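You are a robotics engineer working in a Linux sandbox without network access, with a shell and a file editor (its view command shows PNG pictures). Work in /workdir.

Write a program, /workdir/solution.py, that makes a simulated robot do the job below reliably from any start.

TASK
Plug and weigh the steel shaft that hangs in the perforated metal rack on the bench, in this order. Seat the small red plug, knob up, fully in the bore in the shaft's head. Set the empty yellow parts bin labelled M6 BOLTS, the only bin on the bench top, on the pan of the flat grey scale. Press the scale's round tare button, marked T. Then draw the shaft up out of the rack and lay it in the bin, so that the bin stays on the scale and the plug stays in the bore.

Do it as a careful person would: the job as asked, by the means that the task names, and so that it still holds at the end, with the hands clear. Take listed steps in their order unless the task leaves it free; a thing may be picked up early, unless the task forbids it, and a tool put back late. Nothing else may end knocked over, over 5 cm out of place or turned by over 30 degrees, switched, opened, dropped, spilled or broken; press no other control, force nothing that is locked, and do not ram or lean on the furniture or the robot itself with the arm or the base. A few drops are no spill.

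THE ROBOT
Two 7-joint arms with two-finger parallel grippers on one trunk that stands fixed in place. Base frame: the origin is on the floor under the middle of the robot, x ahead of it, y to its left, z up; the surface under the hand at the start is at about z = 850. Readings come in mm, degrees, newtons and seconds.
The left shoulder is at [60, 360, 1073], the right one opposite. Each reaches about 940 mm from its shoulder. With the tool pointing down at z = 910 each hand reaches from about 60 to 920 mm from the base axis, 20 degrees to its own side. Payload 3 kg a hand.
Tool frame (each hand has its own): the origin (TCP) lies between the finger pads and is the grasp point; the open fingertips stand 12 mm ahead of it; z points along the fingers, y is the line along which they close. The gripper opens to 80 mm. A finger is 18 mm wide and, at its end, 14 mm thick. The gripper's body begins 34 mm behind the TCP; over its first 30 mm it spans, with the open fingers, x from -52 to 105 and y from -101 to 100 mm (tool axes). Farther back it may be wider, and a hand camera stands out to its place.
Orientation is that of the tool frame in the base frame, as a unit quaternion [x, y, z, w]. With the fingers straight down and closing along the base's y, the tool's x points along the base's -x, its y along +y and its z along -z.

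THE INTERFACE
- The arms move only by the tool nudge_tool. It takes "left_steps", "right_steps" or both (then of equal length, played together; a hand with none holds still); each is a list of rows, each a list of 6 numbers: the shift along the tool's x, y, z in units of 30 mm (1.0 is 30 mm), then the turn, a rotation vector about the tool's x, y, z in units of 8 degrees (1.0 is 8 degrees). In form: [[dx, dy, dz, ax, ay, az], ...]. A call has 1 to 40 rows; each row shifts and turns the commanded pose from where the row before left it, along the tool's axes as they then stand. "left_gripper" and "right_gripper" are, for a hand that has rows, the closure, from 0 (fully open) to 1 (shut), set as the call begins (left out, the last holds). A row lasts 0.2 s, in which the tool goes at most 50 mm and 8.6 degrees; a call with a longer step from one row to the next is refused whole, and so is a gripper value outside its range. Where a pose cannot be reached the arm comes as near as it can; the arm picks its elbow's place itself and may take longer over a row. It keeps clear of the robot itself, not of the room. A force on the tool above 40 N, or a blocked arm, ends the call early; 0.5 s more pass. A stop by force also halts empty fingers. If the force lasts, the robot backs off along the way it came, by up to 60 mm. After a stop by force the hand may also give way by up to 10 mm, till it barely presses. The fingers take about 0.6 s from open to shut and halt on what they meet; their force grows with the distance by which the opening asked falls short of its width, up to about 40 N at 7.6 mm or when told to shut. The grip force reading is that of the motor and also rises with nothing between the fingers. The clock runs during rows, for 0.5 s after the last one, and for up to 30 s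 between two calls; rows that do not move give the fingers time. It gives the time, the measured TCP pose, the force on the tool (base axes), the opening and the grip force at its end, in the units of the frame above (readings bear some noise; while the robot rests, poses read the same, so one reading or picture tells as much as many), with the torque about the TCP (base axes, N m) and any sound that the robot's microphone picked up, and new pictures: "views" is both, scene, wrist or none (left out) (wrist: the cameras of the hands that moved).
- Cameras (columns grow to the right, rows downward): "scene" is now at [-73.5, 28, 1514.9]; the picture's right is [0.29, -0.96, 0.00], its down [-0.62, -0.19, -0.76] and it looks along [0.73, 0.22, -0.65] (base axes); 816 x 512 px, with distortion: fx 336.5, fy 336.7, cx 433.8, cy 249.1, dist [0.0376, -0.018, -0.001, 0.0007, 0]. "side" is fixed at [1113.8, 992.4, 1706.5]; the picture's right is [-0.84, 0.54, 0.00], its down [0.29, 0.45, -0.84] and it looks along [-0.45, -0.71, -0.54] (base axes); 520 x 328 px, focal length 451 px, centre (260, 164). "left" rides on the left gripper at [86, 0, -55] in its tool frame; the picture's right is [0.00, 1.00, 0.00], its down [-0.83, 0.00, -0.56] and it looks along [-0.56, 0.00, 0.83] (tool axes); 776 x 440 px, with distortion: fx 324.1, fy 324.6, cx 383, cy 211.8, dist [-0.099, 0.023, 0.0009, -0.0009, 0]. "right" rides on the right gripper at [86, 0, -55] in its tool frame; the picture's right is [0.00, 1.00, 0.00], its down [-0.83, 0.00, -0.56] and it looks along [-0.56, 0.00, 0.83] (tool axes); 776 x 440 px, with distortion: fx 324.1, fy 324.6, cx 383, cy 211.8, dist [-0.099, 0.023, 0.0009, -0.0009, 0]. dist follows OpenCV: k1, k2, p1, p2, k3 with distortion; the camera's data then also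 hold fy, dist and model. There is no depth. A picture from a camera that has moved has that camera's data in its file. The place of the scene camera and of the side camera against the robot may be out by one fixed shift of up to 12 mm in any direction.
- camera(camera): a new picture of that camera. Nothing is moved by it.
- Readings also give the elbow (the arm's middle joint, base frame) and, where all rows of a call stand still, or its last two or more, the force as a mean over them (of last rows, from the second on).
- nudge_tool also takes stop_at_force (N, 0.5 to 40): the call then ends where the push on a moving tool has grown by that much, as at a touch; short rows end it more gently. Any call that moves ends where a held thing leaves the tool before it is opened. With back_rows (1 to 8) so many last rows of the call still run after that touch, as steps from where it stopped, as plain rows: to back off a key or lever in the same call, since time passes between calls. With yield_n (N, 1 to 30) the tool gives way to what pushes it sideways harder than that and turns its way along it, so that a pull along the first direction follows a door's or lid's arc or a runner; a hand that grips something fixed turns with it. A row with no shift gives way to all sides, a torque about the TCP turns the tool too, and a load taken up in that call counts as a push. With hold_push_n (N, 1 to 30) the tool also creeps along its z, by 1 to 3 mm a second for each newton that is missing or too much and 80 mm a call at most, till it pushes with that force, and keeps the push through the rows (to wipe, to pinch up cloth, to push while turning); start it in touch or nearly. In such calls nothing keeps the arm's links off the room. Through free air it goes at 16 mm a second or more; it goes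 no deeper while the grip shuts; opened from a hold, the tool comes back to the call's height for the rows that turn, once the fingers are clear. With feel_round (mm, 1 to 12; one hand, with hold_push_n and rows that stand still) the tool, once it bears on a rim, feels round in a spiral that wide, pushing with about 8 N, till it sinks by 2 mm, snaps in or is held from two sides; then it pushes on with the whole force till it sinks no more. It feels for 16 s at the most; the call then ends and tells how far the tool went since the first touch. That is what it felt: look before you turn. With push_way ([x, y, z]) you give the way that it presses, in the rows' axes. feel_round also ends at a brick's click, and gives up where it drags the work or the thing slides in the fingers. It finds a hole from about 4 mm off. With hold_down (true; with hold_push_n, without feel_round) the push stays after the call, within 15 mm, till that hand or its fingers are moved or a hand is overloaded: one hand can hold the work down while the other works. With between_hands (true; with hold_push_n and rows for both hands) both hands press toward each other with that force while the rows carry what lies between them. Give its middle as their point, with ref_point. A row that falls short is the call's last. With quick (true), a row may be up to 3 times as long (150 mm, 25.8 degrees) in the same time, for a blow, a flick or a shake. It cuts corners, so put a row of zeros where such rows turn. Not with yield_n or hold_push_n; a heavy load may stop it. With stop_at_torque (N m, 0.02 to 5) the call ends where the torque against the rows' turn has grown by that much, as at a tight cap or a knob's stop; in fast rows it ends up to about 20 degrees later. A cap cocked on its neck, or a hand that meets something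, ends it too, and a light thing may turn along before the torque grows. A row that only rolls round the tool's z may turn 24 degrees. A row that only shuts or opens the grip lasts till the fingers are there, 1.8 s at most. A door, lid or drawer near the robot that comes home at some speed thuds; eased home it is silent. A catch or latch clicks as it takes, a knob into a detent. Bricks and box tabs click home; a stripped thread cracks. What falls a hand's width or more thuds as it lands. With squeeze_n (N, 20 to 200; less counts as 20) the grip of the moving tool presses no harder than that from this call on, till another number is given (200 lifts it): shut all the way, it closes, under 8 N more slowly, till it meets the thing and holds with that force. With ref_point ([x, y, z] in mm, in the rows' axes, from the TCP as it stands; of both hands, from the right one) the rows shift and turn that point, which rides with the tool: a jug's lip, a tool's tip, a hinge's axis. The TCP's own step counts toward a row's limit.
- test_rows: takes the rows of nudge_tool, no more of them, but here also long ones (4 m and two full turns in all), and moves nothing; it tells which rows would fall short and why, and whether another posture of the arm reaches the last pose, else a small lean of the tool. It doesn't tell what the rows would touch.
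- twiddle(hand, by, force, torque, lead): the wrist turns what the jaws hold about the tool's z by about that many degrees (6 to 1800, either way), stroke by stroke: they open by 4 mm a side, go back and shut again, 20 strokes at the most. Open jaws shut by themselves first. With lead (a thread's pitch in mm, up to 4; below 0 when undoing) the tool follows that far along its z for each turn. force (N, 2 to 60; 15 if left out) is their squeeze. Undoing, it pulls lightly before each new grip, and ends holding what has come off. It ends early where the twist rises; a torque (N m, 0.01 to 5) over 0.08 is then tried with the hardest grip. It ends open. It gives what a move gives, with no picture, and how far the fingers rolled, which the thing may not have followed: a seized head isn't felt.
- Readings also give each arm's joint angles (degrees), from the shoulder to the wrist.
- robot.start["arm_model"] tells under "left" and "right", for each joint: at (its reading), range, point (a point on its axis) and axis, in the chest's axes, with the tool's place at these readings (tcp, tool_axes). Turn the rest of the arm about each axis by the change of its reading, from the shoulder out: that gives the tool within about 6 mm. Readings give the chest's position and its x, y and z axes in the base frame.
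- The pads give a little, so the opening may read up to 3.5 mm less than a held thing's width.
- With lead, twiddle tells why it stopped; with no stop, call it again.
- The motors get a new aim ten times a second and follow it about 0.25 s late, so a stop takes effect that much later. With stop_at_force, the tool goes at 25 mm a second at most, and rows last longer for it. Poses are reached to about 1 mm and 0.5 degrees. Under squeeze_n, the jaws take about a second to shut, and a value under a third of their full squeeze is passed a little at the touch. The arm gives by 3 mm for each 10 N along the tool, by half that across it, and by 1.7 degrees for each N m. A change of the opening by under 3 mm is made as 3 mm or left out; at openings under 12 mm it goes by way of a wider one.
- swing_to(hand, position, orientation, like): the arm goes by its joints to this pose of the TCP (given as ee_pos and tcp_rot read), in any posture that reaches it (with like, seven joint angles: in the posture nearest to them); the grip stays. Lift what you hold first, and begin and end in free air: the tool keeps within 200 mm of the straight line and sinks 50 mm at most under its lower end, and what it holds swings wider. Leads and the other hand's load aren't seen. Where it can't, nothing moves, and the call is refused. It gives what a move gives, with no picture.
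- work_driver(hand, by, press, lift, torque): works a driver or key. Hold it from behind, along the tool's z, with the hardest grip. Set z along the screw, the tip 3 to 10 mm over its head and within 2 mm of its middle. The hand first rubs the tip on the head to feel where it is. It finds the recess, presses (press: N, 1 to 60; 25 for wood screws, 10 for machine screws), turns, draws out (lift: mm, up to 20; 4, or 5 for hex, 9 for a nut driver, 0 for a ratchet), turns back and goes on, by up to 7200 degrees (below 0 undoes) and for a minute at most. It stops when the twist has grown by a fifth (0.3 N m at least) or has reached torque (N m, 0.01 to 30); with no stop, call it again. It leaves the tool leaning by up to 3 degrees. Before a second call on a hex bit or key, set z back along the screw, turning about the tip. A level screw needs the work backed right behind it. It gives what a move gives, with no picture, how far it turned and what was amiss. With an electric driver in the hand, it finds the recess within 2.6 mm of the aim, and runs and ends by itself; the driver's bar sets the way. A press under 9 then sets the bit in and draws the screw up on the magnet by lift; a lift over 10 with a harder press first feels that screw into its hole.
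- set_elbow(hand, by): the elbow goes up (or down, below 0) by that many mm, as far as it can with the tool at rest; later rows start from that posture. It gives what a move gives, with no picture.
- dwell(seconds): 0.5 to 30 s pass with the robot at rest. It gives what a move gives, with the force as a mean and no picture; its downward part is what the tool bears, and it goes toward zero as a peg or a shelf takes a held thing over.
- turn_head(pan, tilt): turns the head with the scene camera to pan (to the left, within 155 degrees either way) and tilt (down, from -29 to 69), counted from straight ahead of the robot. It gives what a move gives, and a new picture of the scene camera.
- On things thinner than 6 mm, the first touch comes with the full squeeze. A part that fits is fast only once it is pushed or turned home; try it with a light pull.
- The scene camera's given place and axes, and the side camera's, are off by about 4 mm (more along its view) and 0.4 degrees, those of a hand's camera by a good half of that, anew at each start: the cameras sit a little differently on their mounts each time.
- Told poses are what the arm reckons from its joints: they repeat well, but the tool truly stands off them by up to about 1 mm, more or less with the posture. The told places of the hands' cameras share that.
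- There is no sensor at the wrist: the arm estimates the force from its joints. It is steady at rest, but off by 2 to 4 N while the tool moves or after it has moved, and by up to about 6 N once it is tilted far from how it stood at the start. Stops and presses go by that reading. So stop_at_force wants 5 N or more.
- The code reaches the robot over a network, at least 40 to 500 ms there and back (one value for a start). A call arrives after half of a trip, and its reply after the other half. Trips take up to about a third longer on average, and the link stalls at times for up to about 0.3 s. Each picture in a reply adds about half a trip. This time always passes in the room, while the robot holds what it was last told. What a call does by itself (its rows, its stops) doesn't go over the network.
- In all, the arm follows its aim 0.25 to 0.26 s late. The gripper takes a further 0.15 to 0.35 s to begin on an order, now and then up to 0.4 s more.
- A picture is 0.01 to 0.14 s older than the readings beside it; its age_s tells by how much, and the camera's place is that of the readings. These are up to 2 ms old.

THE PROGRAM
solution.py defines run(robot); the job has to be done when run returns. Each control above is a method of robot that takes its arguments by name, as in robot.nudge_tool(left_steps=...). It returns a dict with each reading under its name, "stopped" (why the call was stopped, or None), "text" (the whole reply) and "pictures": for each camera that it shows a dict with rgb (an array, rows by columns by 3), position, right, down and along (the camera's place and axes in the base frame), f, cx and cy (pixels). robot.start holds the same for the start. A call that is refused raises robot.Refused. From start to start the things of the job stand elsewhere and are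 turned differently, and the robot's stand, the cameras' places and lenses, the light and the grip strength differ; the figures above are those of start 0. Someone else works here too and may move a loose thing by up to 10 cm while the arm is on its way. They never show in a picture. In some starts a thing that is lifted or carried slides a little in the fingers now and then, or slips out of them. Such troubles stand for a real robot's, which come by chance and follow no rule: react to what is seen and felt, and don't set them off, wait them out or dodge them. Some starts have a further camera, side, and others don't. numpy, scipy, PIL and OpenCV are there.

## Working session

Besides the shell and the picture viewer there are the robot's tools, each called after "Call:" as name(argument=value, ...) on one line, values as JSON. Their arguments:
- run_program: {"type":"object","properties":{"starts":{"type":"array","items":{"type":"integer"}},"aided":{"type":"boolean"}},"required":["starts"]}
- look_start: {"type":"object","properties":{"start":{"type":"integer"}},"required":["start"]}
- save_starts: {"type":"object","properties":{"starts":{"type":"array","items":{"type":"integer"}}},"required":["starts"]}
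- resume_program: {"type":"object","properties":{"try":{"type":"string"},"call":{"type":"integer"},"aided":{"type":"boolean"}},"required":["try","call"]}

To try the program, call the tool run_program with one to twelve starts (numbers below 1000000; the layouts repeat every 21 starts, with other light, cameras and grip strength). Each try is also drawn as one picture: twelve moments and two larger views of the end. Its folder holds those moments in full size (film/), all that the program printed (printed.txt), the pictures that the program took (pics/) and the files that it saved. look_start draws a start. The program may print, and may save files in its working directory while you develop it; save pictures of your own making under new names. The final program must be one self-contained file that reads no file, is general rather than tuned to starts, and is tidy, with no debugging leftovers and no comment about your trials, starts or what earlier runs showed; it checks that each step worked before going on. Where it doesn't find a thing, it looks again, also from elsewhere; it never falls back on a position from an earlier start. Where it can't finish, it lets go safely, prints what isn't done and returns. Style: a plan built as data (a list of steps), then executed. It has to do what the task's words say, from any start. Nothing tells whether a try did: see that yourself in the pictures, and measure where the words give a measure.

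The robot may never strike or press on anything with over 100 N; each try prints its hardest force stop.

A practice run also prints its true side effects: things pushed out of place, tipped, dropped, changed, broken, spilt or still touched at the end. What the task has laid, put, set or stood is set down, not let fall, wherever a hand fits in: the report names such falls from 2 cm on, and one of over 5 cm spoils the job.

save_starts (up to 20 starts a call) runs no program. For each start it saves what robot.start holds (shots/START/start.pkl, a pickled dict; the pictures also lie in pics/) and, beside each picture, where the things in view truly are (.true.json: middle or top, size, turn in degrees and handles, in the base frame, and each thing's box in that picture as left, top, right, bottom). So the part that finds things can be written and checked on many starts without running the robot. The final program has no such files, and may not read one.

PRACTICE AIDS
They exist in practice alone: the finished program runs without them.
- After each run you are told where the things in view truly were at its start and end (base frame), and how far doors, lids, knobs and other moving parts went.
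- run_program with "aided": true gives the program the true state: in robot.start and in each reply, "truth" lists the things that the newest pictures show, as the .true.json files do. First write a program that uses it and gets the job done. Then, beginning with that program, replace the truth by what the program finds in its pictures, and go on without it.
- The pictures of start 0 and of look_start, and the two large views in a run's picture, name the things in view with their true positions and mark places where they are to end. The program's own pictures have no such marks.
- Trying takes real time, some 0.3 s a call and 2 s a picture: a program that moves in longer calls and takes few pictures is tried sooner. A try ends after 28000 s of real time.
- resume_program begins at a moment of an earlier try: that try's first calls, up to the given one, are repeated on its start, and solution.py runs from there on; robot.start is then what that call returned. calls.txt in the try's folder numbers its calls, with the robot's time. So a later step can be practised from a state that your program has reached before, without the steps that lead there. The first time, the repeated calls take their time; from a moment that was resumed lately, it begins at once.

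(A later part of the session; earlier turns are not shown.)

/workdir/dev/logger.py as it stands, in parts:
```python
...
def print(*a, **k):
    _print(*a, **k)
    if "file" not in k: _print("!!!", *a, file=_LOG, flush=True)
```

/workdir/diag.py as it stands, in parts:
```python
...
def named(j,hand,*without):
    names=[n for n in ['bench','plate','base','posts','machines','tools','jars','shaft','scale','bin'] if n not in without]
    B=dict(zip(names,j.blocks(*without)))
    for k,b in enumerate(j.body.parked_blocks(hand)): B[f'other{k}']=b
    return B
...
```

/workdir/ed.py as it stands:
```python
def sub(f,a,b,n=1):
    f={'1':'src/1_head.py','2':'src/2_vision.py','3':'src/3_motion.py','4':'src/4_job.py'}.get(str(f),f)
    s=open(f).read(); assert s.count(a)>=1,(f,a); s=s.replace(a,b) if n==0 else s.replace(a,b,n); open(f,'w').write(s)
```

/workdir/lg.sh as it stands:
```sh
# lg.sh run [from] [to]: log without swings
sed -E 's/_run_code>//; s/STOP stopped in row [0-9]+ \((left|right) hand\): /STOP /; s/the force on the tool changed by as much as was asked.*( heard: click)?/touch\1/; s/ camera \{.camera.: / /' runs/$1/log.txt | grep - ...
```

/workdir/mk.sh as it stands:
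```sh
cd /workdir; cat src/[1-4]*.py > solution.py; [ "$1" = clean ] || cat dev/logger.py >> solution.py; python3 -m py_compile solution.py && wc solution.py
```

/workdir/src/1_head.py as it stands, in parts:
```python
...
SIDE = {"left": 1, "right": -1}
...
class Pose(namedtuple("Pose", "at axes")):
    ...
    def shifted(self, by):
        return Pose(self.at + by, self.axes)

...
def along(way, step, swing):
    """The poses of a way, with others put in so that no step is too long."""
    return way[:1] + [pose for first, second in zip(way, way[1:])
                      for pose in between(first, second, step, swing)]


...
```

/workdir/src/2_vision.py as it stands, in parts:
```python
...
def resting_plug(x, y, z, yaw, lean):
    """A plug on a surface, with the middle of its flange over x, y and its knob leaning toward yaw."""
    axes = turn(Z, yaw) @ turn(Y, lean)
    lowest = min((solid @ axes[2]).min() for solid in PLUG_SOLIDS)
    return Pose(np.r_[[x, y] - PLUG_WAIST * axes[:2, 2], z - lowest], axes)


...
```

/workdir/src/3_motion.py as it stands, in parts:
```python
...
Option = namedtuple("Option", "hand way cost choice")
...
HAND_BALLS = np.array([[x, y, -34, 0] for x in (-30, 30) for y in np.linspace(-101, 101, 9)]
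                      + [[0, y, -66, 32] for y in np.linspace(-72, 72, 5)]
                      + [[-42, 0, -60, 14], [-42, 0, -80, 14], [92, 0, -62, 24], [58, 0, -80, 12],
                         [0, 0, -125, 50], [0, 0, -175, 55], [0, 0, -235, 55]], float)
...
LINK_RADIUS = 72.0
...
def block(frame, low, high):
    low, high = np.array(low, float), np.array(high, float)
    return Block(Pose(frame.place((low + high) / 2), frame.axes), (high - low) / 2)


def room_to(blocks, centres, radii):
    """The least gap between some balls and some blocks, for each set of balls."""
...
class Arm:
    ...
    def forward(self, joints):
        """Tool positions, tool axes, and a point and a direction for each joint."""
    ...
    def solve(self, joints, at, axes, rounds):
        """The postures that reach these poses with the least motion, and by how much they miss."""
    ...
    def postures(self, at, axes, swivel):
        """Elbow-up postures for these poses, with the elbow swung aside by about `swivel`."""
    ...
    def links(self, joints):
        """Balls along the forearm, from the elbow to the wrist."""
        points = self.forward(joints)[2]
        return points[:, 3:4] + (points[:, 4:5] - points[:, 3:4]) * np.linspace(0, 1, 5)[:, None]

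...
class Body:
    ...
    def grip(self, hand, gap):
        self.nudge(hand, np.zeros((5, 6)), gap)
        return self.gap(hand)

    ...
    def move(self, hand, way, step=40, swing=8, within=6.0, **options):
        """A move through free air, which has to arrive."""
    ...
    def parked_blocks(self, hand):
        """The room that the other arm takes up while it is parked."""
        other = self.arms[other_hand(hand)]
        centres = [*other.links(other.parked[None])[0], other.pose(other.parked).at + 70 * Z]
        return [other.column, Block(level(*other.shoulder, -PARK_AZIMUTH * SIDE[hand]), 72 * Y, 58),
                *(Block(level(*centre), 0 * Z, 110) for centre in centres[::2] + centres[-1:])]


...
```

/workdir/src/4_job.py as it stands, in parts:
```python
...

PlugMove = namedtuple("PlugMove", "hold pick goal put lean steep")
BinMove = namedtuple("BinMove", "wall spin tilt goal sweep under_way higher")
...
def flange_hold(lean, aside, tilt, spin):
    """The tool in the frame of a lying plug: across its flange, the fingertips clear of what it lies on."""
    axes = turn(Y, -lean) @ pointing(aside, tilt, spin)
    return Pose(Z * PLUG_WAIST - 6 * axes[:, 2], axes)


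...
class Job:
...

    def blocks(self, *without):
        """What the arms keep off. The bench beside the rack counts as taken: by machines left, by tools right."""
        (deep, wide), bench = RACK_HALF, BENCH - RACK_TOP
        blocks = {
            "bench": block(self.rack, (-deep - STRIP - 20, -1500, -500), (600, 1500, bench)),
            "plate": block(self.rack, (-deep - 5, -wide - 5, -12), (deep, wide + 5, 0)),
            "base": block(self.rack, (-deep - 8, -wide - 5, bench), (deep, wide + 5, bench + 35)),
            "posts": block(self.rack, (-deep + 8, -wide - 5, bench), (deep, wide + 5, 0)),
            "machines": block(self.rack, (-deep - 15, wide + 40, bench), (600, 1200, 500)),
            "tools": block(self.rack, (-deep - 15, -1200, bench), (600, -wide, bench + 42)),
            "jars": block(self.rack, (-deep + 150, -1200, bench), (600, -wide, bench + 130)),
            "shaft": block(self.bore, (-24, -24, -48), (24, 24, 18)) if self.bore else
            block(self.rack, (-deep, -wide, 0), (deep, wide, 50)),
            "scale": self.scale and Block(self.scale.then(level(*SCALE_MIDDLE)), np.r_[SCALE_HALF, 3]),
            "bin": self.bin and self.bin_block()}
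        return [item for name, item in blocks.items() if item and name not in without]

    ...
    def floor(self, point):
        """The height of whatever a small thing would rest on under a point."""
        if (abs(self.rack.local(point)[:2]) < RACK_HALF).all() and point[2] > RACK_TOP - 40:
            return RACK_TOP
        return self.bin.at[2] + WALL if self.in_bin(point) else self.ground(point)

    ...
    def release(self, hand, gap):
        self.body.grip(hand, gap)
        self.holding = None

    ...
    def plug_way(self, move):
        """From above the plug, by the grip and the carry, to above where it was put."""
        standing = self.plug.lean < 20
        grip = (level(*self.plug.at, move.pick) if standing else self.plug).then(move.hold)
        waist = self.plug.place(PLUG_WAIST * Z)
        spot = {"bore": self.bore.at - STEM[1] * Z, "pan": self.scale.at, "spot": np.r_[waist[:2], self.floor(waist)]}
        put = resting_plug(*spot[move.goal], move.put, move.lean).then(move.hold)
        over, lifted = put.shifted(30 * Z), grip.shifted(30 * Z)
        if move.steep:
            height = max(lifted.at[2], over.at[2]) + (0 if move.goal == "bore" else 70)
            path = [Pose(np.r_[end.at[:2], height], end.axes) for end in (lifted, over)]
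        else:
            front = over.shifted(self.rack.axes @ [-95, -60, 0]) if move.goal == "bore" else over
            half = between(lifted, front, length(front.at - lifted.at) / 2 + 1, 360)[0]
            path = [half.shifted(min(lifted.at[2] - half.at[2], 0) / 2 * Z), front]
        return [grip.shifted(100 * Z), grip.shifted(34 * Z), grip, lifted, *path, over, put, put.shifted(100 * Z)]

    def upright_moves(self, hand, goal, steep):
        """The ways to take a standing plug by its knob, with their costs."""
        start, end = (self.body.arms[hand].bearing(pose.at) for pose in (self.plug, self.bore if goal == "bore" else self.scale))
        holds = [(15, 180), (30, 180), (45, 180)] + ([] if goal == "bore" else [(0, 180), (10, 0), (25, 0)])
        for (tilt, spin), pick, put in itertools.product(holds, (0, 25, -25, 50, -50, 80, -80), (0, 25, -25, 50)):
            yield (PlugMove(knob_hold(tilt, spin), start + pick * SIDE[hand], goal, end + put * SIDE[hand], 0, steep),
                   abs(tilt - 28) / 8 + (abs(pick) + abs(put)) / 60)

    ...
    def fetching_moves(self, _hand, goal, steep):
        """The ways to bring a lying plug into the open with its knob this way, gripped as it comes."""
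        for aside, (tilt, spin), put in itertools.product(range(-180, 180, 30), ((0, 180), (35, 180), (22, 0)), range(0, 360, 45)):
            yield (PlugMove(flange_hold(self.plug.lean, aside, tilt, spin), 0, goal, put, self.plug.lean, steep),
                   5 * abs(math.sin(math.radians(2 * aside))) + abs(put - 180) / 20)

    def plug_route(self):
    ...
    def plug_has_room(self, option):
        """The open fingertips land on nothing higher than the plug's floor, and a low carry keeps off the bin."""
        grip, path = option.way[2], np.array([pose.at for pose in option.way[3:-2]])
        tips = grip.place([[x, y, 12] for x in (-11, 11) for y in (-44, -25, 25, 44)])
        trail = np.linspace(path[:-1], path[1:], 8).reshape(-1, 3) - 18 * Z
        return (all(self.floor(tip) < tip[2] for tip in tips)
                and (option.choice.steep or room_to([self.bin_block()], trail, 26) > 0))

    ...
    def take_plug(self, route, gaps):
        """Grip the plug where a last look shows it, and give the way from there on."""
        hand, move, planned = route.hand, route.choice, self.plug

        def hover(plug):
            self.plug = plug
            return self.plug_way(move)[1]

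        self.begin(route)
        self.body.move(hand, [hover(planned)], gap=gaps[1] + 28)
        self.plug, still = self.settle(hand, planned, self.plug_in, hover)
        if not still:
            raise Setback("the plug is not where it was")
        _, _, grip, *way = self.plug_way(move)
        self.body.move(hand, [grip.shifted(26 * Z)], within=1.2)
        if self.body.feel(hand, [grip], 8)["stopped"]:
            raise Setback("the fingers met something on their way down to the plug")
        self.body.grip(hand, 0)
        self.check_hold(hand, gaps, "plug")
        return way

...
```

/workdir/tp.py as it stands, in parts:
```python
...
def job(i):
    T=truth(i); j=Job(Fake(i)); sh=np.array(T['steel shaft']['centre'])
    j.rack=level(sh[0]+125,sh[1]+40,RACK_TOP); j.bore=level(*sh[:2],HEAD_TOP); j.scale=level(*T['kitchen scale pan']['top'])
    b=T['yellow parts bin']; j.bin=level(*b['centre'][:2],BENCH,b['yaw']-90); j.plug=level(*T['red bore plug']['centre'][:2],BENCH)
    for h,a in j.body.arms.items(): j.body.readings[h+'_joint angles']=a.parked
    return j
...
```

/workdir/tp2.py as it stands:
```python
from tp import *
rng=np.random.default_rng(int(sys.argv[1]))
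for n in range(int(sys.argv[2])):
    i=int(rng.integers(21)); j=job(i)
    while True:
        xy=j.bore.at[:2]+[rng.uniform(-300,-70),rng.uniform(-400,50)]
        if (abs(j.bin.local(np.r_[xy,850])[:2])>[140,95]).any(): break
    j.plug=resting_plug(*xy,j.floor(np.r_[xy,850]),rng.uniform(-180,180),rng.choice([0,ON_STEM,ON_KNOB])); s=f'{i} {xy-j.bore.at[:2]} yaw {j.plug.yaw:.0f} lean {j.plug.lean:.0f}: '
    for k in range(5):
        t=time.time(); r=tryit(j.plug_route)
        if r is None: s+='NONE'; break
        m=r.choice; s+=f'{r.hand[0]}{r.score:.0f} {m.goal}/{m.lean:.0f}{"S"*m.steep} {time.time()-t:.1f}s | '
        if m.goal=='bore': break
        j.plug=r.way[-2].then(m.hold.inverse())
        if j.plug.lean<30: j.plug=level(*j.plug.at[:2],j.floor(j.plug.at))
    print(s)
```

```bash
cd /workdir && python3 - <<'E'
from ed import sub
sub(4,'''            "posts": block(self.rack, (-deep + 8, -wide - 5, bench), (deep, wide + 5, 0)),
''','''            "inside": block(self.rack, (-deep + 35, -wide, bench), (deep, wide, 0)),
            "left post": block(self.rack, (-deep + 5, wide - 35, bench), (deep, wide + 5, 0)),
            "right post": block(self.rack, (-deep + 5, -wide - 5, bench), (deep, 35 - wide, 0)),
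''')
sub(4,'"hold pick goal put lean steep")','"hold pick goal put lean steep slant", defaults=[0])')
sub(4,'''        over, lifted = put.shifted(30 * Z), grip.shifted(30 * Z)
''','''        away = Z - move.slant * grip.axes[:, 2] * [1, 1, 0]
        over, lifted = put.shifted(30 * Z), grip.shifted((45 if move.slant else 30) * away)
''')
sub(4,'[grip.shifted(100 * Z), grip.shifted(34 * Z), grip,','[grip.shifted(66 * Z + 34 * away), grip.shifted(34 * away), grip,')
sub(4,'''        for aside, (tilt, spin), put in itertools.product(range(-180, 180, 30), ((0, 180), (35, 180), (22, 0)), range(0, 360, 45)):
            yield (PlugMove(flange_hold(self.plug.lean, aside, tilt, spin), 0, goal, put, self.plug.lean, steep),
                   5 * abs(math.sin(math.radians(2 * aside))) + abs(put - 180) / 20)
''','''        holds = [(0, 180), (35, 180), (22, 0)]
        for azimuth, (tilt, spin), put in itertools.product(range(-90, 91, 15), holds, range(0, 360, 45)):
            aside = self.rack.yaw + azimuth - self.plug.yaw
            yield (PlugMove(flange_hold(self.plug.lean, aside, tilt, spin), 0, goal, put, self.plug.lean, steep, 4 * (spin == 0)),
                   5 * abs(math.sin(math.radians(2 * aside))) + abs(put - 180) / 20)
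''')
sub(4,'end + put * SIDE[hand], 0, steep),','end + put * SIDE[hand], 0, steep,\n                            4 * (spin == 0)),')
sub(4,'''        _, _, grip, *way = self.plug_way(move)
        self.body.move(hand, [grip.shifted(26 * Z)], within=1.2)
''','''        _, near, grip, *way = self.plug_way(move)
        self.body.move(hand, [near.shifted((grip.at - near.at) / 4)], within=1.2)
''')
sub('diag.py',"'posts',","'inside','lp','rp',")
E
python3 tp2.py 0 30 | grep -E '\[ *-[789][0-9]\.|\[-1[012]'; python3 tp2.py 1 60 | grep -c NONE;  python3 tp2.py 1 60 | grep NONE
```

```text
3 [ -90.1 -127. ] yaw 83 lean 126: r2 pan/126 2.8s | r13 spot/76 1.2s | r15 spot/22 1.7s | l19 bore/0 0.9s | 
13 [-84.9 -32.9] yaw -179 lean 76: NONE
5 [-74.4 -91.5] yaw 54 lean 76: NONE
18 [-116.8 -296.2] yaw -161 lean 76: l9 spot/22 1.8s | r19 bore/0 0.9s | 
8 [ -80.4 -175. ] yaw -27 lean 76: NONE
19 [-71.1  27. ] yaw -14 lean 76: NONE
3 [ -77.4 -393.4] yaw 131 lean 0: l18 bore/0 0.8s | 
1 [ -79.8 -333.1] yaw 170 lean 126: r-5 spot/76 0.5s | r9 pan/76 4.9s | r11 spot/22 1.1s | r6 bore/0 0.5s | 
7 [-110.9 -184. ] yaw -96 lean 126: NONE
18 [ -87.6 -280.2] yaw 14 lean 126: l-1 spot/76 0.8s | l4 spot/22 1.2s | r19 bore/0 0.9s | 
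13 [ -85.9 -381.8] yaw 84 lean 76: r5 pan/22 3.1s | r19 bore/0 0.9s | 
9
15 [ -76.9 -167.8] yaw -138 lean 0: NONE
8 [-121.4 -124.1] yaw 150 lean 76: NONE
4 [-101.9   -5.6] yaw -10 lean 126: NONE
10 [ -96.3 -102.8] yaw -92 lean 126: NONE
16 [-133.2 -105.8] yaw -25 lean 76: NONE
18 [-124.5  -85.9] yaw -134 lean 0: NONE
4 [-106.9  -73.1] yaw -49 lean 76: NONE
2 [-125.4 -131.4] yaw 150 lean 126: NONE
7 [-122.  -161.8] yaw 40 lean 76: NONE
```

```bash
cd /workdir && cat > diag.py <<'E'
from tp import *
import re
ALL=re.findall(r'^            "([a-z ]+)":',open('src/4_job.py').read().split('def blocks')[1].split('return')[0],re.M)
def named(j,hand,*without):
    B=dict(zip([n for n in ALL if n not in without],j.blocks(*without)))
    for k,b in enumerate(j.body.parked_blocks(hand)): B[f'other{k}']=b
    return B
def diag(j,hand,way,B,swivel=0):
    A=j.body.arms[hand]; way=along(way,70,14)
    q,m=A.postures(way[0].at[None],way[0].axes[None],swivel); worst={}
    def put(n,v,k):
        if n not in worst or v<worst[n][0]: worst[n]=(v,k)
    for k,p in enumerate(way):
        q2,m=A.solve(q,p.at[None],p.axes[None],4); put('jerk',45-abs(q2-q).max(),k); q=q2
        lim=np.minimum(q-A.low,A.high-q)[0]; put(f'J{lim.argmin()+1}',lim.min(),k)
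        if m[0]>2: put('miss',-m[0],k)
        at,axes,_,_=A.forward(q); c=at[:,None]+HAND_BALLS[:,:3]@axes.swapaxes(1,2)
        for n,b in {**B,'col':A.column}.items():
            g=room_to([b],c[0][:,None],HAND_BALLS[:,3:])
            put(f'{n}/h{np.argmin(g)}' if min(g)<25 else n,min(g),k)
            if n!='col': put(n+'/arm',room_to([b],A.links(q),LINK_RADIUS)[0],k)
    return ' '.join(f'{n}={v:.0f}@{k}' for n,(v,k) in sorted(worst.items(),key=lambda t:t[1][0])[:4] if v<25)+f' /{len(way)}'
E
python3 - <<'E'
from diag import *
for i,x,y,yaw,lean in ((16,-133,-106,-25,76),(4,-102,-6,-10,126),(13,-85,-33,-179,76),(10,-96,-103,-92,126),(7,-122,-162,40,76)):
    j=job(i); xy=j.bore.at[:2]+[x,y]; j.plug=resting_plug(*xy,j.floor(np.r_[xy,850]),yaw,lean); print(i,'bin',j.bin.at-j.bore.at,j.bin.yaw)
    for az,tilt,spin in ((0,22,0),(0,35,180),(0,0,180)):
      for hand in SIDE:
        m=PlugMove(flange_hold(lean,az-yaw,tilt,spin),0,'pan',yaw,lean,False,4*(spin==0)); o=Option(hand,j.plug_way(m),0,m)
        print('   ',az,tilt,spin,hand,j.plug_has_room(o),diag(j,hand,o.way,named(j,hand,'shaft')))
E
```

```text
16 bin [-217.   78. -188.] -44.0
    0 22 0 left False miss=-422@8 bench/h18=-160@10 bench/h0=-157@7 bench/h9=-84@6 /11
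    0 22 0 right False bin/h22=-35@2 bin/h17=-20@3 scale/h25=8@2 bench/h25=22@2 /11
    0 35 180 left False miss=-311@9 bench/h8=-133@8 bin/arm=-45@8 bin/h18=-43@2 /10
    0 35 180 right False bin/h18=-43@2 bin/h0=-24@3 jerk=-8@1 J5=7@9 /10
    0 0 180 left False miss=-579@8 bench/h29=-165@0 other2/arm=-148@5 bench/arm=-139@0 /10
    0 0 180 right False bin/h0=-25@2 plate/h25=-15@1 inside/h25=-3@3 bin/h1=-0@3 /10
4 bin [-237.  128. -188.] -85.0
    0 22 0 left False bin/h15=-24@3 bin/h25=-16@4 bin/h17=-1@5 scale/h25=16@10 /13
    0 22 0 right False bench/h17=-110@2 miss=-72@2 bin/h22=-58@3 scale/h18=-30@0 /13
    0 35 180 left True bin/h19=-22@2 plate/h25=-17@2 bin/h0=-14@4 bin/arm=-11@2 /12
    0 35 180 right True miss=-307@2 bench/h0=-171@1 scale/arm=-68@1 bench/arm=-47@1 /12
    0 0 180 left True inside/h25=-34@3 plate/h26=-17@1 plate/h25=-17@6 plate/h27=-8@2 /12
    0 0 180 right True miss=-982@6 bench/h29=-95@0 bench/arm=-89@0 scale/arm=-38@1 /12
13 bin [-185.   27. -188.] -86.99999999999999
    0 22 0 left False bin/h25=-65@2 bin/h15=2@6 bin/h17=3@7 plate/h24=10@2 /13
    0 22 0 right False bin/h25=-65@2 bin/h15=2@6 bin/h16=3@7 plate/h24=10@2 /13
    0 35 180 left False bin/h23=-54@2 bin/h4=-24@3 bin/h0=-22@4 plate/h25=-21@2 /12
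    0 35 180 right False bin/h23=-54@2 bin/h4=-24@3 bin/h0=-22@4 plate/h25=-21@2 /12
    0 0 180 left False bench/h17=-109@8 miss=-62@11 inside/h25=-51@2 bin/h18=-50@11 /12
    0 0 180 right False inside/h25=-51@2 plate/h27=-24@2 plate/h25=-21@6 bin/h23=-18@2 /12
10 bin [-178.   98. -188.] 90.0
    0 22 0 left False bin/h22=-25@2 bin/h17=-22@3 scale/h25=9@2 bench/h25=19@2 /11
    0 22 0 right False bin/h22=-25@2 bin/h17=-22@3 scale/h25=9@2 bench/h25=19@2 /11
    0 35 180 left False bin/h18=-25@2 bin/h0=-22@1 plate/h25=-19@2 scale/h8=9@2 /10
    0 35 180 right False bin/h18=-25@2 bin/h0=-22@3 plate/h25=-19@2 scale/h8=9@2 /10
    0 0 180 left False inside/h25=-40@3 bin/h18=-22@2 plate/h26=-17@1 plate/h27=-14@2 /10
    0 0 180 right False inside/h25=-40@3 bin/h18=-22@2 plate/h26=-17@1 plate/h27=-14@2 /10
7 bin [-184.   33. -188.] -109.0
    0 22 0 left True bin/h17=-26@2 bin/h8=8@8 scale/h25=19@2 /11
    0 22 0 right True bin/h17=-26@2 bin/h16=-4@3 bin/h8=8@8 scale/h25=19@2 /11
    0 35 180 left True bin/h0=-31@2 bin/h1=-6@3 plate/h25=2@2 bin/h9=12@7 /10
    0 35 180 right True bin/h0=-31@2 plate/h25=2@2 bin/h9=12@7 right post/h25=19@2 /10
    0 0 180 left True plate/h25=-29@3 right post/h25=-17@4 inside/h25=-14@3 bin/h0=-12@2 /10
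    0 0 180 right True miss=-223@0 bin/h18=-32@1 bin/h0=-28@2 plate/h25=-26@4 /10
```

```bash
cd /workdir && python3 - <<'E'
from ed import sub
sub(4,'gap=gaps[1] + 28)','gap=PLUG_OPENING)')
sub(4,'self.release(hand, gaps[1] + 20)','self.release(hand, PLUG_OPENING)')
sub(4,'SHAFT_HOLD =','PLUG_OPENING = 50.0\nSHAFT_HOLD =')
sub(4,'for y in (-44, -25, 25, 44)]','for y in (-41, -22, 22, 41)]')
E
./mk.sh; python3 tp.py 0 1 4 15 17 | cut -c1-220
```

```text
 1437  8417 70760 solution.py
0 [800. 182.] PLUG l 19 hold=-180/150@36 pick=-23 goal=bore put=-14 lean=0 steep=0 slant=0 0.9s
    LAY ['l 11 azimuth=16 spin=180 early=0', 'r 11 azimuth=21 spin=180 early=0']
    BIN 82 l 31 wall=1 spin=180 tilt=0 goal=90/0@868 sweep=8 under_way=None higher=0 3.5s
    TARE l 17 
1 [ 550. -368.] PLUG r 10 hold=-180/165@35 pick=-132 goal=bore put=-51 lean=0 steep=0 slant=0 0.7s
    LAY ['r 7 azimuth=29 spin=180 early=1', 'r 8 azimuth=-76 spin=180 early=1']
    BIN -161 r 11 wall=1 spin=180 tilt=15 goal=90/0@868 sweep=-109 under_way=0 higher=0 5.0s
    TARE r 2 
4 [900. 182.] PLUG r 20 hold=0/155@36 pick=-2 goal=pan put=26 lean=0 steep=0 slant=4 2.2s
      then l 17 hold=-180/135@36 pick=-5 goal=bore put=-12 lean=0 steep=0 slant=0
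    LAY ['l 11 azimuth=18 spin=180 early=0', 'NONE']
    BIN -85 l 18 wall=-1 spin=0 tilt=0 goal=0/0@850 sweep=85 under_way=None higher=0 4.6s
    BIN 0 l 27 wall=1 spin=180 tilt=0 goal=90/0@868 sweep=90 under_way=None higher=0 1.9s
    TARE l 19 
15 [ 550. -368.] PLUG r 14 hold=-180/165@35 pick=-138 goal=bore put=-51 lean=0 steep=0 slant=0 0.6s
    LAY ['r 7 azimuth=29 spin=180 early=1', 'r 8 azimuth=-76 spin=180 early=1']
    BIN 100 r -2 wall=1 spin=0 tilt=-15 goal=90/0@868 sweep=-10 under_way=-100 higher=0 6.2s
    TARE r 2 
17 [550.  32.] PLUG l 18 hold=-180/150@36 pick=-42 goal=bore put=-9 lean=0 steep=0 slant=0 0.9s
    LAY ['l 9 azimuth=-19 spin=180 early=0', 'l 12 azimuth=11 spin=180 early=0']
    BIN 100 r 14 wall=1 spin=0 tilt=-15 goal=90/0@868 sweep=-10 under_way=None higher=0 6.6s
    TARE l 8 
```

Call:
run_program(starts=[0,1,3,4,5,6,7,8], aided=true)

```text
start 0: the program ran to its end; ended at 188 s after 89 calls; force stops 0; side effects: none; picture: runs/015_start0/film.png
truly, at the start (base frame, mm): red bore plug middle [637.0, -281.0, 867.0], turned -26.0 degrees; shaft bore at A4 top [800.0, 182.0, 999.0], turned -90.0 degrees; yellow parts bin middle [603.0, 329.0, 893.0], turned 172.0 degrees; kitchen scale pan top [623.0, -30.0, 868.0], turned -90.0 degrees; kitchen scale tare button middle [519.0, -85.0, 869.0], slid to -0.0 (shut 0.0, open 2.0); steel shaft middle [800.0, 182.0, 948.0], turned -16.0 degrees; kitchen scale middle [605.0, -30.0, 859.0], turned -90.0 degrees
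truly, at the end (base frame, mm): red bore plug middle [617.0, 59.0, 899.0], turned 2.0 degrees; shaft bore at A4 top [618.0, 19.0, 895.0], turned -11.0 degrees; yellow parts bin middle [634.0, -35.0, 911.0], turned -180.0 degrees; kitchen scale pan top [623.0, -30.0, 868.0], turned -90.0 degrees; kitchen scale tare button middle [519.0, -85.0, 869.0], slid to -0.0 (shut 0.0, open 2.0); steel shaft middle [619.0, -32.0, 890.0], turned 2.0 degrees
truly, parts that move: kitchen scale tare button slides from 0 (shut) to 2 (open) mm: -0 at the start, -0 to 1.5 on the way, -0 at the end; clamp wedge bolt slides from 0 (shut) to 72 (open) mm: 0 at the start, 0 to 0 on the way, 0 at the end; right bench drawer slides from 0 (shut) to 340 (open) mm: 0 at the start, 0 to 0 on the way, 0 at the end; left bench drawer slides from 0 (shut) to 340 (open) mm: 0 at the start, 0 to 0 on the way, 0 at the end; leak tester start button slides from 0 (shut) to 4 (open) mm: -0 at the start, -0 to -0 on the way, -0 at the end
Done.

start 1: the program ran to its end; ended at 329 s after 178 calls; force stops 0; side effects: none; picture: runs/015_start1/film.png
truly, at the start (base frame, mm): red bore plug middle [459.0, -862.0, 867.0], turned 50.0 degrees; shaft bore at A4 top [550.0, -368.0, 999.0], turned -90.0 degrees; yellow parts bin middle [350.0, -124.0, 893.0], turned -71.0 degrees; kitchen scale pan top [373.0, -580.0, 868.0], turned -90.0 degrees; kitchen scale tare button middle [269.0, -635.0, 869.0], slid to -0.0 (shut 0.0, open 2.0); steel shaft middle [550.0, -368.0, 948.0], turned -16.0 degrees; clamp wedge bolt middle [720.0, -10.0, 1138.0], slid to 0.0 (shut 0.0, open 72.0); red sealing clamp middle [791.0, 100.0, 1232.0], turned to 100.0 degrees (shut 0.0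, open 100.0); leak tester start button middle [510.0, 128.0, 886.0], slid to -0.0 (shut 0.0, open 4.0); laser marker door middle [590.0, 359.0, 1061.0], turned to 0.0 degrees (shut 0.0, open 115.0); kitchen scale middle [355.0, -580.0, 859.0], turned -90.0 degrees; leak tester power switch middle [507.0, 177.0, 879.0], turned to 0.0 degrees (shut 0.0, open 90.0)
truly, at the end (base frame, mm): red bore plug middle [550.0, -368.0, 1039.0], turned 137.0 degrees; shaft bore at A4 top [550.0, -368.0, 999.0], turned -90.0 degrees; yellow parts bin middle [350.0, -124.0, 893.0], turned -71.0 degrees; kitchen scale pan top [373.0, -580.0, 868.0], turned -90.0 degrees; kitchen scale tare button middle [269.0, -635.0, 869.0], slid to -0.0 (shut 0.0, open 2.0); steel shaft middle [550.0, -368.0, 948.0], turned -16.0 degrees
truly, parts that move: kitchen scale tare button slides from 0 (shut) to 2 (open) mm: -0 at the start, -0 to -0 on the way, -0 at the end; clamp wedge bolt slides from 0 (shut) to 72 (open) mm: 0 at the start, 0 to 0 on the way, 0 at the end; red sealing clamp turns from 0 (shut) to 100 (open) degrees: 100 at the start, 100 to 100 on the way, 100 at the end; leak tester start button slides from 0 (shut) to 4 (open) mm: -0 at the start, -0 to -0 on the way, -0 at the end; laser marker door turns from 0 (shut) to 115 (open) degrees: 0 at the start, 0 to 0 on the way, 0 at the end; leak tester power switch turns from 0 (shut) to 90 (open) degrees: 0 at the start, 0 to 0 on the way, 0 at the end; laser marker power switch turns from 0 (shut) to 90 (open) degrees: 0 at the start, 0 to 0 on the way, 0 at the end; laser marker start button slides from 0 (shut) to 4 (open) mm: -0 at the start, -0 to -0 on the way, -0 at the end
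set the bin on the scale: the scale's display is not to be seen
set the bin on the scale: the scale's display is not to be seen
set the bin on the scale: the scale's display is not to be seen
set the bin on the scale: the scale's display is not to be seen
set the bin on the scale: the scale's display is not to be seen
set the bin on the scale: the scale's display is not to be seen
set the bin on the scale: the scale's display is not to be seen
set the bin on the scale: the scale's display is not to be seen
set the bin on the scale: the scale's display is not to be seen
set the bin on the scale: the scale's display is not to be seen
Not done: set the bin on the scale; press the tare button; lay the shaft in the bin; draw the hands clear

start 3: the program ran to its end; ended at 195 s after 94 calls; force stops 0; side effects: none; picture: runs/015_start3/film.png
truly, at the start (base frame, mm): red bore plug middle [509.0, -323.0, 867.0], turned -33.0 degrees; shaft bore at A4 top [700.0, 282.0, 999.0], turned -90.0 degrees; yellow parts bin middle [522.0, 392.0, 893.0], turned 25.0 degrees; kitchen scale pan top [523.0, 70.0, 868.0], turned -90.0 degrees; kitchen scale tare button middle [419.0, 15.0, 869.0], slid to -0.0 (shut 0.0, open 2.0); steel shaft middle [700.0, 282.0, 948.0], turned -16.0 degrees
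truly, at the end (base frame, mm): red bore plug middle [527.0, -23.0, 899.0], turned -97.0 degrees; shaft bore at A4 top [527.0, 17.0, 895.0], turned 177.0 degrees; yellow parts bin middle [537.0, 72.0, 911.0], turned 0.0 degrees; kitchen scale pan top [523.0, 70.0, 868.0], turned -90.0 degrees; kitchen scale tare button middle [419.0, 15.0, 869.0], slid to -0.0 (shut 0.0, open 2.0); steel shaft middle [528.0, 68.0, 889.0], turned -171.0 degrees
truly, parts that move: kitchen scale tare button slides from 0 (shut) to 2 (open) mm: -0 at the start, -0 to 1.6 on the way, -0 at the end; clamp wedge bolt slides from 0 (shut) to 72 (open) mm: 0 at the start, 0 to 0 on the way, 0 at the end; right bench drawer slides from 0 (shut) to 340 (open) mm: 0 at the start, 0 to 0 on the way, 0 at the end; left bench drawer slides from 0 (shut) to 340 (open) mm: 0 at the start, 0 to 0 on the way, 0 at the end; leak tester start button slides from 0 (shut) to 4 (open) mm: -0 at the start, -0 to -0 on the way, -0 at the end; leak tester power switch turns from 0 (shut) to 90 (open) degrees: 0 at the start, 0 to 0 on the way, 0 at the end
Done.

start 4: the program ran to its end; ended at 318 s after 154 calls; force stops 0; side effects: none; picture: runs/015_start4/film.png
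truly, at the start (base frame, mm): red bore plug middle [766.0, -382.0, 867.0], turned -24.0 degrees; shaft bore at A4 top [900.0, 182.0, 999.0], turned -90.0 degrees; yellow parts bin middle [663.0, 310.0, 893.0], turned 5.0 degrees; kitchen scale pan top [723.0, -30.0, 868.0], turned -90.0 degrees; kitchen scale tare button middle [619.0, -85.0, 869.0], slid to -0.0 (shut 0.0, open 2.0); steel shaft middle [900.0, 182.0, 948.0], turned -16.0 degrees
truly, at the end (base frame, mm): red bore plug middle [724.0, 72.0, 899.0], turned 7.0 degrees; shaft bore at A4 top [724.0, 32.0, 895.0], turned -5.0 degrees; yellow parts bin middle [733.0, -25.0, 911.0], turned 180.0 degrees; kitchen scale pan top [723.0, -30.0, 868.0], turned -90.0 degrees; kitchen scale tare button middle [619.0, -85.0, 869.0], slid to -0.0 (shut 0.0, open 2.0); steel shaft middle [724.0, -19.0, 890.0], turned 4.0 degrees
truly, parts that move: kitchen scale tare button slides from 0 (shut) to 2 (open) mm: -0 at the start, -0 to 1.4 on the way, -0 at the end; clamp wedge bolt slides from 0 (shut) to 72 (open) mm: 0 at the start, 0 to 0 on the way, 0 at the end; right bench drawer slides from 0 (shut) to 340 (open) mm: 0 at the start, 0 to 0 on the way, 0 at the end; left bench drawer slides from 0 (shut) to 340 (open) mm: 0 at the start, 0 to 0 on the way, 0 at the end; leak tester start button slides from 0 (shut) to 4 (open) mm: -0 at the start, -0 to -0 on the way, -0 at the end; leak tester power switch turns from 0 (shut) to 90 (open) degrees: 0 at the start, 0 to 0 on the way, 0 at the end
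Done.

start 5: the program ran to its end; ended at 197 s after 111 calls; force stops 0; side effects: none; picture: runs/015_start5/film.png
truly, at the start (base frame, mm): red bore plug middle [418.0, -255.0, 867.0], turned -40.0 degrees; shaft bore at A4 top [600.0, 82.0, 999.0], turned -90.0 degrees; yellow parts bin middle [418.0, 252.0, 893.0], turned -150.0 degrees; kitchen scale pan top [423.0, -130.0, 868.0], turned -90.0 degrees; kitchen scale tare button middle [319.0, -185.0, 869.0], slid to -0.0 (shut 0.0, open 2.0); steel shaft middle [600.0, 82.0, 948.0], turned -16.0 degrees; clamp wedge bolt middle [770.0, 440.0, 1138.0], slid to 0.0 (shut 0.0, open 72.0); red sealing clamp middle [841.0, 550.0, 1232.0], turned to 100.0 degrees (shut 0.0, open 100.0); kitchen scale middle [405.0, -130.0, 859.0], turned -90.0 degrees
truly, at the end (base frame, mm): red bore plug middle [424.0, -203.0, 1053.0], turned -58.0 degrees; shaft bore at A4 top [424.0, -203.0, 1012.0], turned -90.0 degrees; yellow parts bin middle [435.0, -133.0, 911.0], turned -180.0 degrees; kitchen scale pan top [423.0, -130.0, 868.0], turned -90.0 degrees; kitchen scale tare button middle [319.0, -185.0, 869.0], slid to -0.0 (shut 0.0, open 2.0); steel shaft middle [424.0, -203.0, 961.0], turned -16.0 degrees; kitchen scale middle [405.0, -130.0, 859.0], turned -90.0 degrees; clamp wedge bolt middle [770.0, 440.0, 1138.0], slid to 0.0 (shut 0.0, open 72.0)
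truly, parts that move: kitchen scale tare button slides from 0 (shut) to 2 (open) mm: -0 at the start, -0 to 1.6 on the way, -0 at the end; clamp wedge bolt slides from 0 (shut) to 72 (open) mm: 0 at the start, 0 to 0 on the way, 0 at the end; red sealing clamp turns from 0 (shut) to 100 (open) degrees: 100 at the start, 100 to 100 on the way, 100 at the end; laser marker door turns from 0 (shut) to 115 (open) degrees: 0 at the start, 0 to 0 on the way, 0 at the end; leak tester start button slides from 0 (shut) to 4 (open) mm: -0 at the start, -0 to -0 on the way, -0 at the end; leak tester power switch turns from 0 (shut) to 90 (open) degrees: 0 at the start, 0 to 0 on the way, 0 at the end; right bench drawer slides from 0 (shut) to 340 (open) mm: 0 at the start, 0 to 0 on the way, 0 at the end; left bench drawer slides from 0 (shut) to 340 (open) mm: 0 at the start, 0 to 0 on the way, 0 at the end
lay the shaft in the bin: the left hand fell short of its aim
lay the shaft in the bin: the plugged shaft is not in the rack
lay the shaft in the bin: the plugged shaft is not in the rack
lay the shaft in the bin: the plugged shaft is not in the rack
Not done: lay the shaft in the bin; draw the hands clear

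start 6: the program ran to its end; ended at 337 s after 191 calls; force stops 0; side effects: none; picture: runs/015_start6/film.png
truly, at the start (base frame, mm): red bore plug middle [561.0, -355.0, 867.0], turned -44.0 degrees; shaft bore at A4 top [800.0, 182.0, 999.0], turned -90.0 degrees; yellow parts bin middle [575.0, 433.0, 893.0], turned 103.0 degrees; kitchen scale pan top [623.0, -30.0, 868.0], turned -90.0 degrees; kitchen scale tare button middle [519.0, -85.0, 869.0], slid to -0.0 (shut 0.0, open 2.0); steel shaft middle [800.0, 182.0, 948.0], turned -16.0 degrees; kitchen scale middle [605.0, -30.0, 859.0], turned -90.0 degrees; clamp wedge bolt middle [970.0, 540.0, 1138.0], slid to 0.0 (shut 0.0, open 72.0)
truly, at the end (base frame, mm): red bore plug middle [561.0, -355.0, 867.0], turned -44.0 degrees; shaft bore at A4 top [800.0, 182.0, 999.0], turned -90.0 degrees; yellow parts bin middle [575.0, 433.0, 893.0], turned 103.0 degrees; kitchen scale pan top [623.0, -30.0, 868.0], turned -90.0 degrees; kitchen scale tare button middle [519.0, -85.0, 869.0], slid to -0.0 (shut 0.0, open 2.0); steel shaft middle [800.0, 182.0, 948.0], turned -16.0 degrees; right bench drawer middle [633.0, -279.0, 740.0], slid to 0.0 (shut 0.0, open 340.0); route card middle [810.0, -500.0, 850.0], turned -86.0 degrees; kitchen scale middle [605.0, -30.0, 859.0], turned -90.0 degrees; ink pad middle [800.0, -650.0, 858.0], turned -90.0 degrees; steel parts dish middle [960.0, -350.0, 871.0], turned -90.0 degrees
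truly, parts that move: kitchen scale tare button slides from 0 (shut) to 2 (open) mm: -0 at the start, -0 to -0 on the way, -0 at the end; clamp wedge bolt slides from 0 (shut) to 72 (open) mm: 0 at the start, 0 to 0 on the way, 0 at the end; right bench drawer slides from 0 (shut) to 340 (open) mm: 0 at the start, 0 to 0 on the way, 0 at the end; leak tester start button slides from 0 (shut) to 4 (open) mm: -0 at the start, -0 to -0 on the way, -0 at the end
seat the plug in the shaft's bore: the plug is not where it was
seat the plug in the shaft's bore: the plug is not where it was
seat the plug in the shaft's bore: the plug is not where it was
seat the plug in the shaft's bore: the plug is not where it was
seat the plug in the shaft's bore: the plug is not where it was
seat the plug in the shaft's bore: the plug is not where it was
seat the plug in the shaft's bore: the plug is not where it was
seat the plug in the shaft's bore: the plug is not where it was
seat the plug in the shaft's bore: the plug is not where it was
seat the plug in the shaft's bore: the plug is not where it was
seat the plug in the shaft's bore: the plug is not where it was
seat the plug in the shaft's bore: the plug is not where it was
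Not done: seat the plug in the shaft's bore; set the bin on the scale; press the tare button; lay the shaft in the bin; draw the hands clear

start 7: the program ran to its end; ended at 366 s after 217 calls; force stops 0; side effects: none; picture: runs/015_start7/film.png
truly, at the start (base frame, mm): red bore plug middle [768.0, -379.0, 867.0], turned 122.0 degrees; shaft bore at A4 top [900.0, 182.0, 999.0], turned -90.0 degrees; yellow parts bin middle [716.0, 215.0, 893.0], turned -19.0 degrees; kitchen scale pan top [723.0, -30.0, 868.0], turned -90.0 degrees; kitchen scale tare button middle [619.0, -85.0, 869.0], slid to -0.0 (shut 0.0, open 2.0); steel shaft middle [900.0, 182.0, 948.0], turned -16.0 degrees; kitchen scale middle [705.0, -30.0, 859.0], turned -90.0 degrees
truly, at the end (base frame, mm): red bore plug middle [714.0, -24.0, 885.0], turned 107.0 degrees; shaft bore at A4 top [900.0, 182.0, 999.0], turned -90.0 degrees; yellow parts bin middle [716.0, 215.0, 893.0], turned -19.0 degrees; kitchen scale pan top [723.0, -30.0, 868.0], turned -90.0 degrees; kitchen scale tare button middle [619.0, -85.0, 869.0], slid to -0.0 (shut 0.0, open 2.0); steel shaft middle [900.0, 182.0, 948.0], turned -16.0 degrees; kitchen scale middle [705.0, -30.0, 859.0], turned -90.0 degrees; right bench drawer middle [732.0, -280.0, 740.0], slid to 0.0 (shut 0.0, open 340.0)
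truly, parts that move: kitchen scale tare button slides from 0 (shut) to 2 (open) mm: -0 at the start, -0 to -0 on the way, -0 at the end; clamp wedge bolt slides from 0 (shut) to 72 (open) mm: 0 at the start, 0 to 0 on the way, 0 at the end; right bench drawer slides from 0 (shut) to 340 (open) mm: 0 at the start, 0 to 0 on the way, 0 at the end; leak tester start button slides from 0 (shut) to 4 (open) mm: -0 at the start, -0 to -0 on the way, -0 at the end; leak tester power switch turns from 0 (shut) to 90 (open) degrees: 0 at the start, 0 to 0 on the way, 0 at the end; laser marker door turns from 0 (shut) to 115 (open) degrees: 0 at the start, 0 to 0 on the way, 0 at the end
seat the plug in the shaft's bore: the plug is not where it was
seat the plug in the shaft's bore: the plug is not where it was
seat the plug in the shaft's bore: the plug is not where it was
seat the plug in the shaft's bore: the plug is not where it was
seat the plug in the shaft's bore: the plug is not where it was
seat the plug in the shaft's bore: the plug is not where it was
seat the plug in the shaft's bore: the plug is not where it was
seat the plug in the shaft's bore: the plug is not where it was
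seat the plug in the shaft's bore: the plug is not where it was
seat the plug in the shaft's bore: the plug did not enter the bore
seat the plug in the shaft's bore: the plug did not enter the bore
Not done: seat the plug in the shaft's bore; set the bin on the scale; press the tare button; lay the shaft in the bin; draw the hands clear

start 8: the program ran to its end; ended at 349 s after 207 calls; force stops 0; side effects: none; picture: runs/015_start8/film.png
truly, at the start (base frame, mm): red bore plug middle [506.0, -214.0, 867.0], turned -104.0 degrees; shaft bore at A4 top [800.0, 282.0, 999.0], turned -90.0 degrees; yellow parts bin middle [609.0, 309.0, 893.0], turned -152.0 degrees; kitchen scale pan top [623.0, 70.0, 868.0], turned -90.0 degrees; kitchen scale tare button middle [519.0, 15.0, 869.0], slid to -0.0 (shut 0.0, open 2.0); steel shaft middle [800.0, 282.0, 948.0], turned -16.0 degrees; kitchen scale middle [605.0, 70.0, 859.0], turned -90.0 degrees
truly, at the end (base frame, mm): red bore plug middle [620.0, 164.0, 899.0], turned -2.0 degrees; shaft bore at A4 top [621.0, 123.0, 895.0], turned -1.0 degrees; yellow parts bin middle [633.0, 71.0, 911.0], turned -180.0 degrees; kitchen scale pan top [623.0, 70.0, 868.0], turned -90.0 degrees; kitchen scale tare button middle [519.0, 15.0, 869.0], slid to -0.0 (shut 0.0, open 2.0); steel shaft middle [622.0, 73.0, 889.0], turned 10.0 degrees
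truly, parts that move: kitchen scale tare button slides from 0 (shut) to 2 (open) mm: -0 at the start, -0 to 1.5 on the way, -0 at the end; clamp wedge bolt slides from 0 (shut) to 72 (open) mm: 0 at the start, 0 to 0 on the way, 0 at the end; right bench drawer slides from 0 (shut) to 340 (open) mm: 0 at the start, 0 to 0 on the way, 0 at the end; leak tester start button slides from 0 (shut) to 4 (open) mm: -0 at the start, -0 to -0 on the way, -0 at the end; leak tester power switch turns from 0 (shut) to 90 (open) degrees: 0 at the start, 0 to 0 on the way, 0 at the end; left bench drawer slides from 0 (shut) to 340 (open) mm: 0 at the start, 0 to 0 on the way, 0 at the end
seat the plug in the shaft's bore: the plug did not enter the bore
seat the plug in the shaft's bore: the plug did not enter the bore
Done.
```

```bash
cd /workdir && grep -A2 -E 'insert_plug>picture|insert_plug>feel|sight_bore>picture' runs/015_start8/log.txt | grep -v -E '^--|share|picture|insert_plug>rise|sight_bore>rise' | sed -E 's/STOP.*/STOP/; s/seat_plug>//' | head -48 | cut -c1-110; echo; ./lg.sh 015_start6 8 24 | grep -E 'share|find_|choose' ; echo; ./lg.sh 015_start5 85 98
```

```text
      find_bore -> [ 799.2  282.5 1038. ] yaw 0.0 (0.0s)
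          TRUE plug [802.0, 283.0, 1066.0] -32.0 1
 26 t=50 insert_plug>feel l [ 799.   282.2 1073.5] F[ 1.6 -2.   1.3] g10.4 STOP
          TRUE plug [800.0, 283.0, 1055.0] -32.0 0
      find_held_plug -> [ 799.6  283.1 1050.5] yaw 19.1 lean 0.5 (0.1s)
 32 t=56 insert_plug>feel l [ 800.   282.7 1073.6] F[ 1.3 -1.3  2.5] g10.4 STOP
          TRUE plug [801.0, 284.0, 1055.0] -32.0 0
          TRUE plug [801.0, 283.0, 1068.0] -32.0 0
 36 t=60 insert_plug>feel l [ 797.   281.4 1073.9] F[ 0.9 -0.9  2.4] g10.4 STOP
          TRUE plug [798.0, 282.0, 1055.0] -32.0 0
      find_held_plug -> [ 797.6  282.7 1050. ] yaw 19.1 lean 0.3 (0.1s)
 42 t=66 insert_plug>feel l [ 798.2  282.4 1073.5] F[ 1.1 -1.4  0.8] g10.4 STOP
          TRUE plug [799.0, 283.0, 1055.0] -32.0 0
      find_held_plug -> [ 798.8  283.5 1051.2] yaw 19.1 lean 0.6 (0.1s)
 46 t=70 insert_plug>feel l [ 798.9  280.6 1073.3] F[ 1.8 -2.1  2.1] g10.4 STOP
          TRUE plug [800.0, 281.0, 1055.0] -32.0 0
      find_held_plug -> [ 799.5  281.6 1050.5] yaw 19.1 lean 0.5 (0.1s)
 52 t=76 insert_plug>feel l [ 801.8  282.5 1073.6] F[-0.3 -2.4  2.5] g10.4 STOP
          TRUE plug [803.0, 283.0, 1055.0] -32.0 0
      find_held_plug -> [ 801.9  283.7 1051.1] yaw 19.1 lean 1.1 (0.1s)
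 58 t=83 insert_plug>feel l [ 796.   280.1 1073.6] F[ 0.3 -0.8  1.4] g10.4 STOP
          TRUE plug [797.0, 281.0, 1055.0] -32.0 0
      find_bore -> [ 799.4  282.6 1038. ] yaw 0.0 (0.1s)
      find_held_plug -> [ 800.4  284.2 1050.9] yaw 19.1 (0.1s)
 87 t=141 insert_plug>feel l [ 798.2  282.  1074.7] F[ 0.8 -2.4  2. ] g10.8 STOP
          TRUE plug [799.0, 283.0, 1055.0] -66.0 0
      find_held_plug -> [ 799.3  283.1 1050.8] yaw 19.1 (0.1s)
 91 t=145 insert_plug>feel l [ 799.7  281.9 1074.3] F[0.7 0.8 0.6] g10.8 STOP
          TRUE plug [801.0, 282.0, 1055.0] -66.0 0
      find_held_plug -> [ 800.6  282.9 1051.4] yaw 19.1 (0.1s)
 95 t=149 insert_plug>feel l [ 796.8  280.9 1074.9] F[-0.5  0.4  2. ] g10.8 STOP
          TRUE plug [798.0, 282.0, 1055.0] -66.0 0
      find_held_plug -> [ 797.8  282.3 1050.5] yaw 19.1 (0.1s)
 99 t=153 insert_plug>feel l [ 798.2  282.4 1074.6] F[ 1.6 -0.8  2. ] g10.8 STOP
          TRUE plug [799.0, 283.0, 1055.0] -66.0 0
      find_held_plug -> [ 799.1  283.8 1050.6] yaw 19.1 (0.1s)
104 t=159 insert_plug>feel l [ 799.3  279.4 1074.9] F[ 1.1 -0.9  2.7] g10.8 STOP
          TRUE plug [800.0, 280.0, 1055.0] -66.0 0
      find_held_plug -> [ 799.8  281.6 1051.2] yaw 19.1 (0.1s)
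110 t=165 insert_plug>feel l [ 801.2  281.7 1074.9] F[ 1.9 -1.8  0.7] g10.8 STOP
          TRUE plug [802.0, 282.0, 1055.0] -66.0 0
      find_held_plug -> [ 801.7  283.4 1050.7] yaw 19.1 lean 1.1 (0.1s)
116 t=171 insert_plug>feel l [ 795.5  279.7 1074.9] F[ 2.4 -0.3  1.9] g10.8 STOP
          TRUE plug [797.0, 280.0, 1055.0] -66.0 0
      find_bore -> [ 800.   282.6 1038. ] yaw 0.0 (0.1s)
      find_held_plug -> [ 799.9  283.4 1050.7] yaw -5.8 lean 1.2 (0.1s)
146 t=231 insert_plug>feel l [ 799.9  281.3 1064.2] F[ 1.8 -1.6  1.2] g10.4
          TRUE plug [801.0, 282.0, 1045.0] -94.0 0

        share 0.82/0.6
      find_bore -> [ 801.9  183.8 1038. ] yaw 0.0 (0.1s)
        share 0.78/0.5
      find_loose_plug -> [ 563.5 -353.8  850. ] yaw 0.0 (0.7s)
      choose(168) -> ('left', 21, 'hold=-180/150@[ 0.   0.  35.9] pick=-30 goal=bore put=-13 lean=0 steep=0 slant=0') (0.9s)
        share 0.86/0.6
      find_bore -> [ 804.2  182.5 1038. ] yaw 0.0 (0.1s)
        share 0.53/0.5
      find_loose_plug -> [ 577.2 -359.9  875.2] yaw 157.9 lean 126.5 (0.8s)
        share 0.83/0.5
      find_loose_plug -> [ 563.9 -355.   850. ] yaw 0.0 (0.4s)
      choose(168) -> ('left', 21, 'hold=-180/150@[ 0.   0.  35.9] pick=-55 goal=bore put=12 lean=0 steep=0 slant=0') (0.8s)

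 85 t=153 lay_shaft>carry>move l [ 422.8 -204.6 1064.6] F[-1.2  2.7 -9.7] g43.5
!!! lay the shaft in the bin: the left hand fell short of its aim
 86 t=156 make_safe>feel l [ 423.  -204.4 1040.1] F[ -2.    0.5 -10.6] g43.5
          TRUE plug [424.0, -204.0, 1057.0] -58.0 0
          TRUE shaft [424.0, -204.0, 966.0] -16.0 0
 87 t=157 make_safe>feel l [ 422.9 -204.4 1040.2] F[ -2.    0.5 -10.8] g43.5
          TRUE plug [423.0, -204.0, 1058.0] -58.0 0
          TRUE shaft [424.0, -203.0, 966.0] -16.0 0
 88 t=159 make_safe>release>grip l [ 422.9 -204.4 1040.1] F[-0.4  1.6 -2.5] g68.5
          TRUE plug [424.0, -203.0, 1053.0] -58.0 0
          TRUE bin [435.0, -133.0, 911.0] -180.0 0
          TRUE shaft [424.0, -203.0, 961.0] -16.0 0
 89 t=160 make_safe>rise l [ 423.3 -204.1 1098.4] F[-2.4  3.7 -1.5] g68.5
      choose(114) -> ('left', 9, 'azimuth=33 spin=180 early=0') (1.0s)
 91 t=164 view_bin>inspect>picture 'left'}
        share 0.82/0.6
      find_bin -> [ 434.4 -129.4  868.3] yaw 90.0 (0.1s)
 93 t=167 lay_shaft>picture 'left'}
      find_seated_plug -> None (0.1s)
!!! lay the shaft in the bin: the plugged shaft is not in the rack
      choose(114) -> ('left', 9, 'azimuth=18 spin=180 early=0') (1.0s)
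 95 t=170 view_bin>inspect>picture 'left'}
        share 0.62/0.6
      find_bin -> [ 435.1 -132.2  868.7] yaw 90.1 (0.1s)
 97 t=172 lay_shaft>picture 'left'}
      find_seated_plug -> None (0.1s)
!!! lay the shaft in the bin: the plugged shaft is not in the rack
      choose(114) -> ('left', 8, 'azimuth=3 spin=180 early=0') (1.1s)
```

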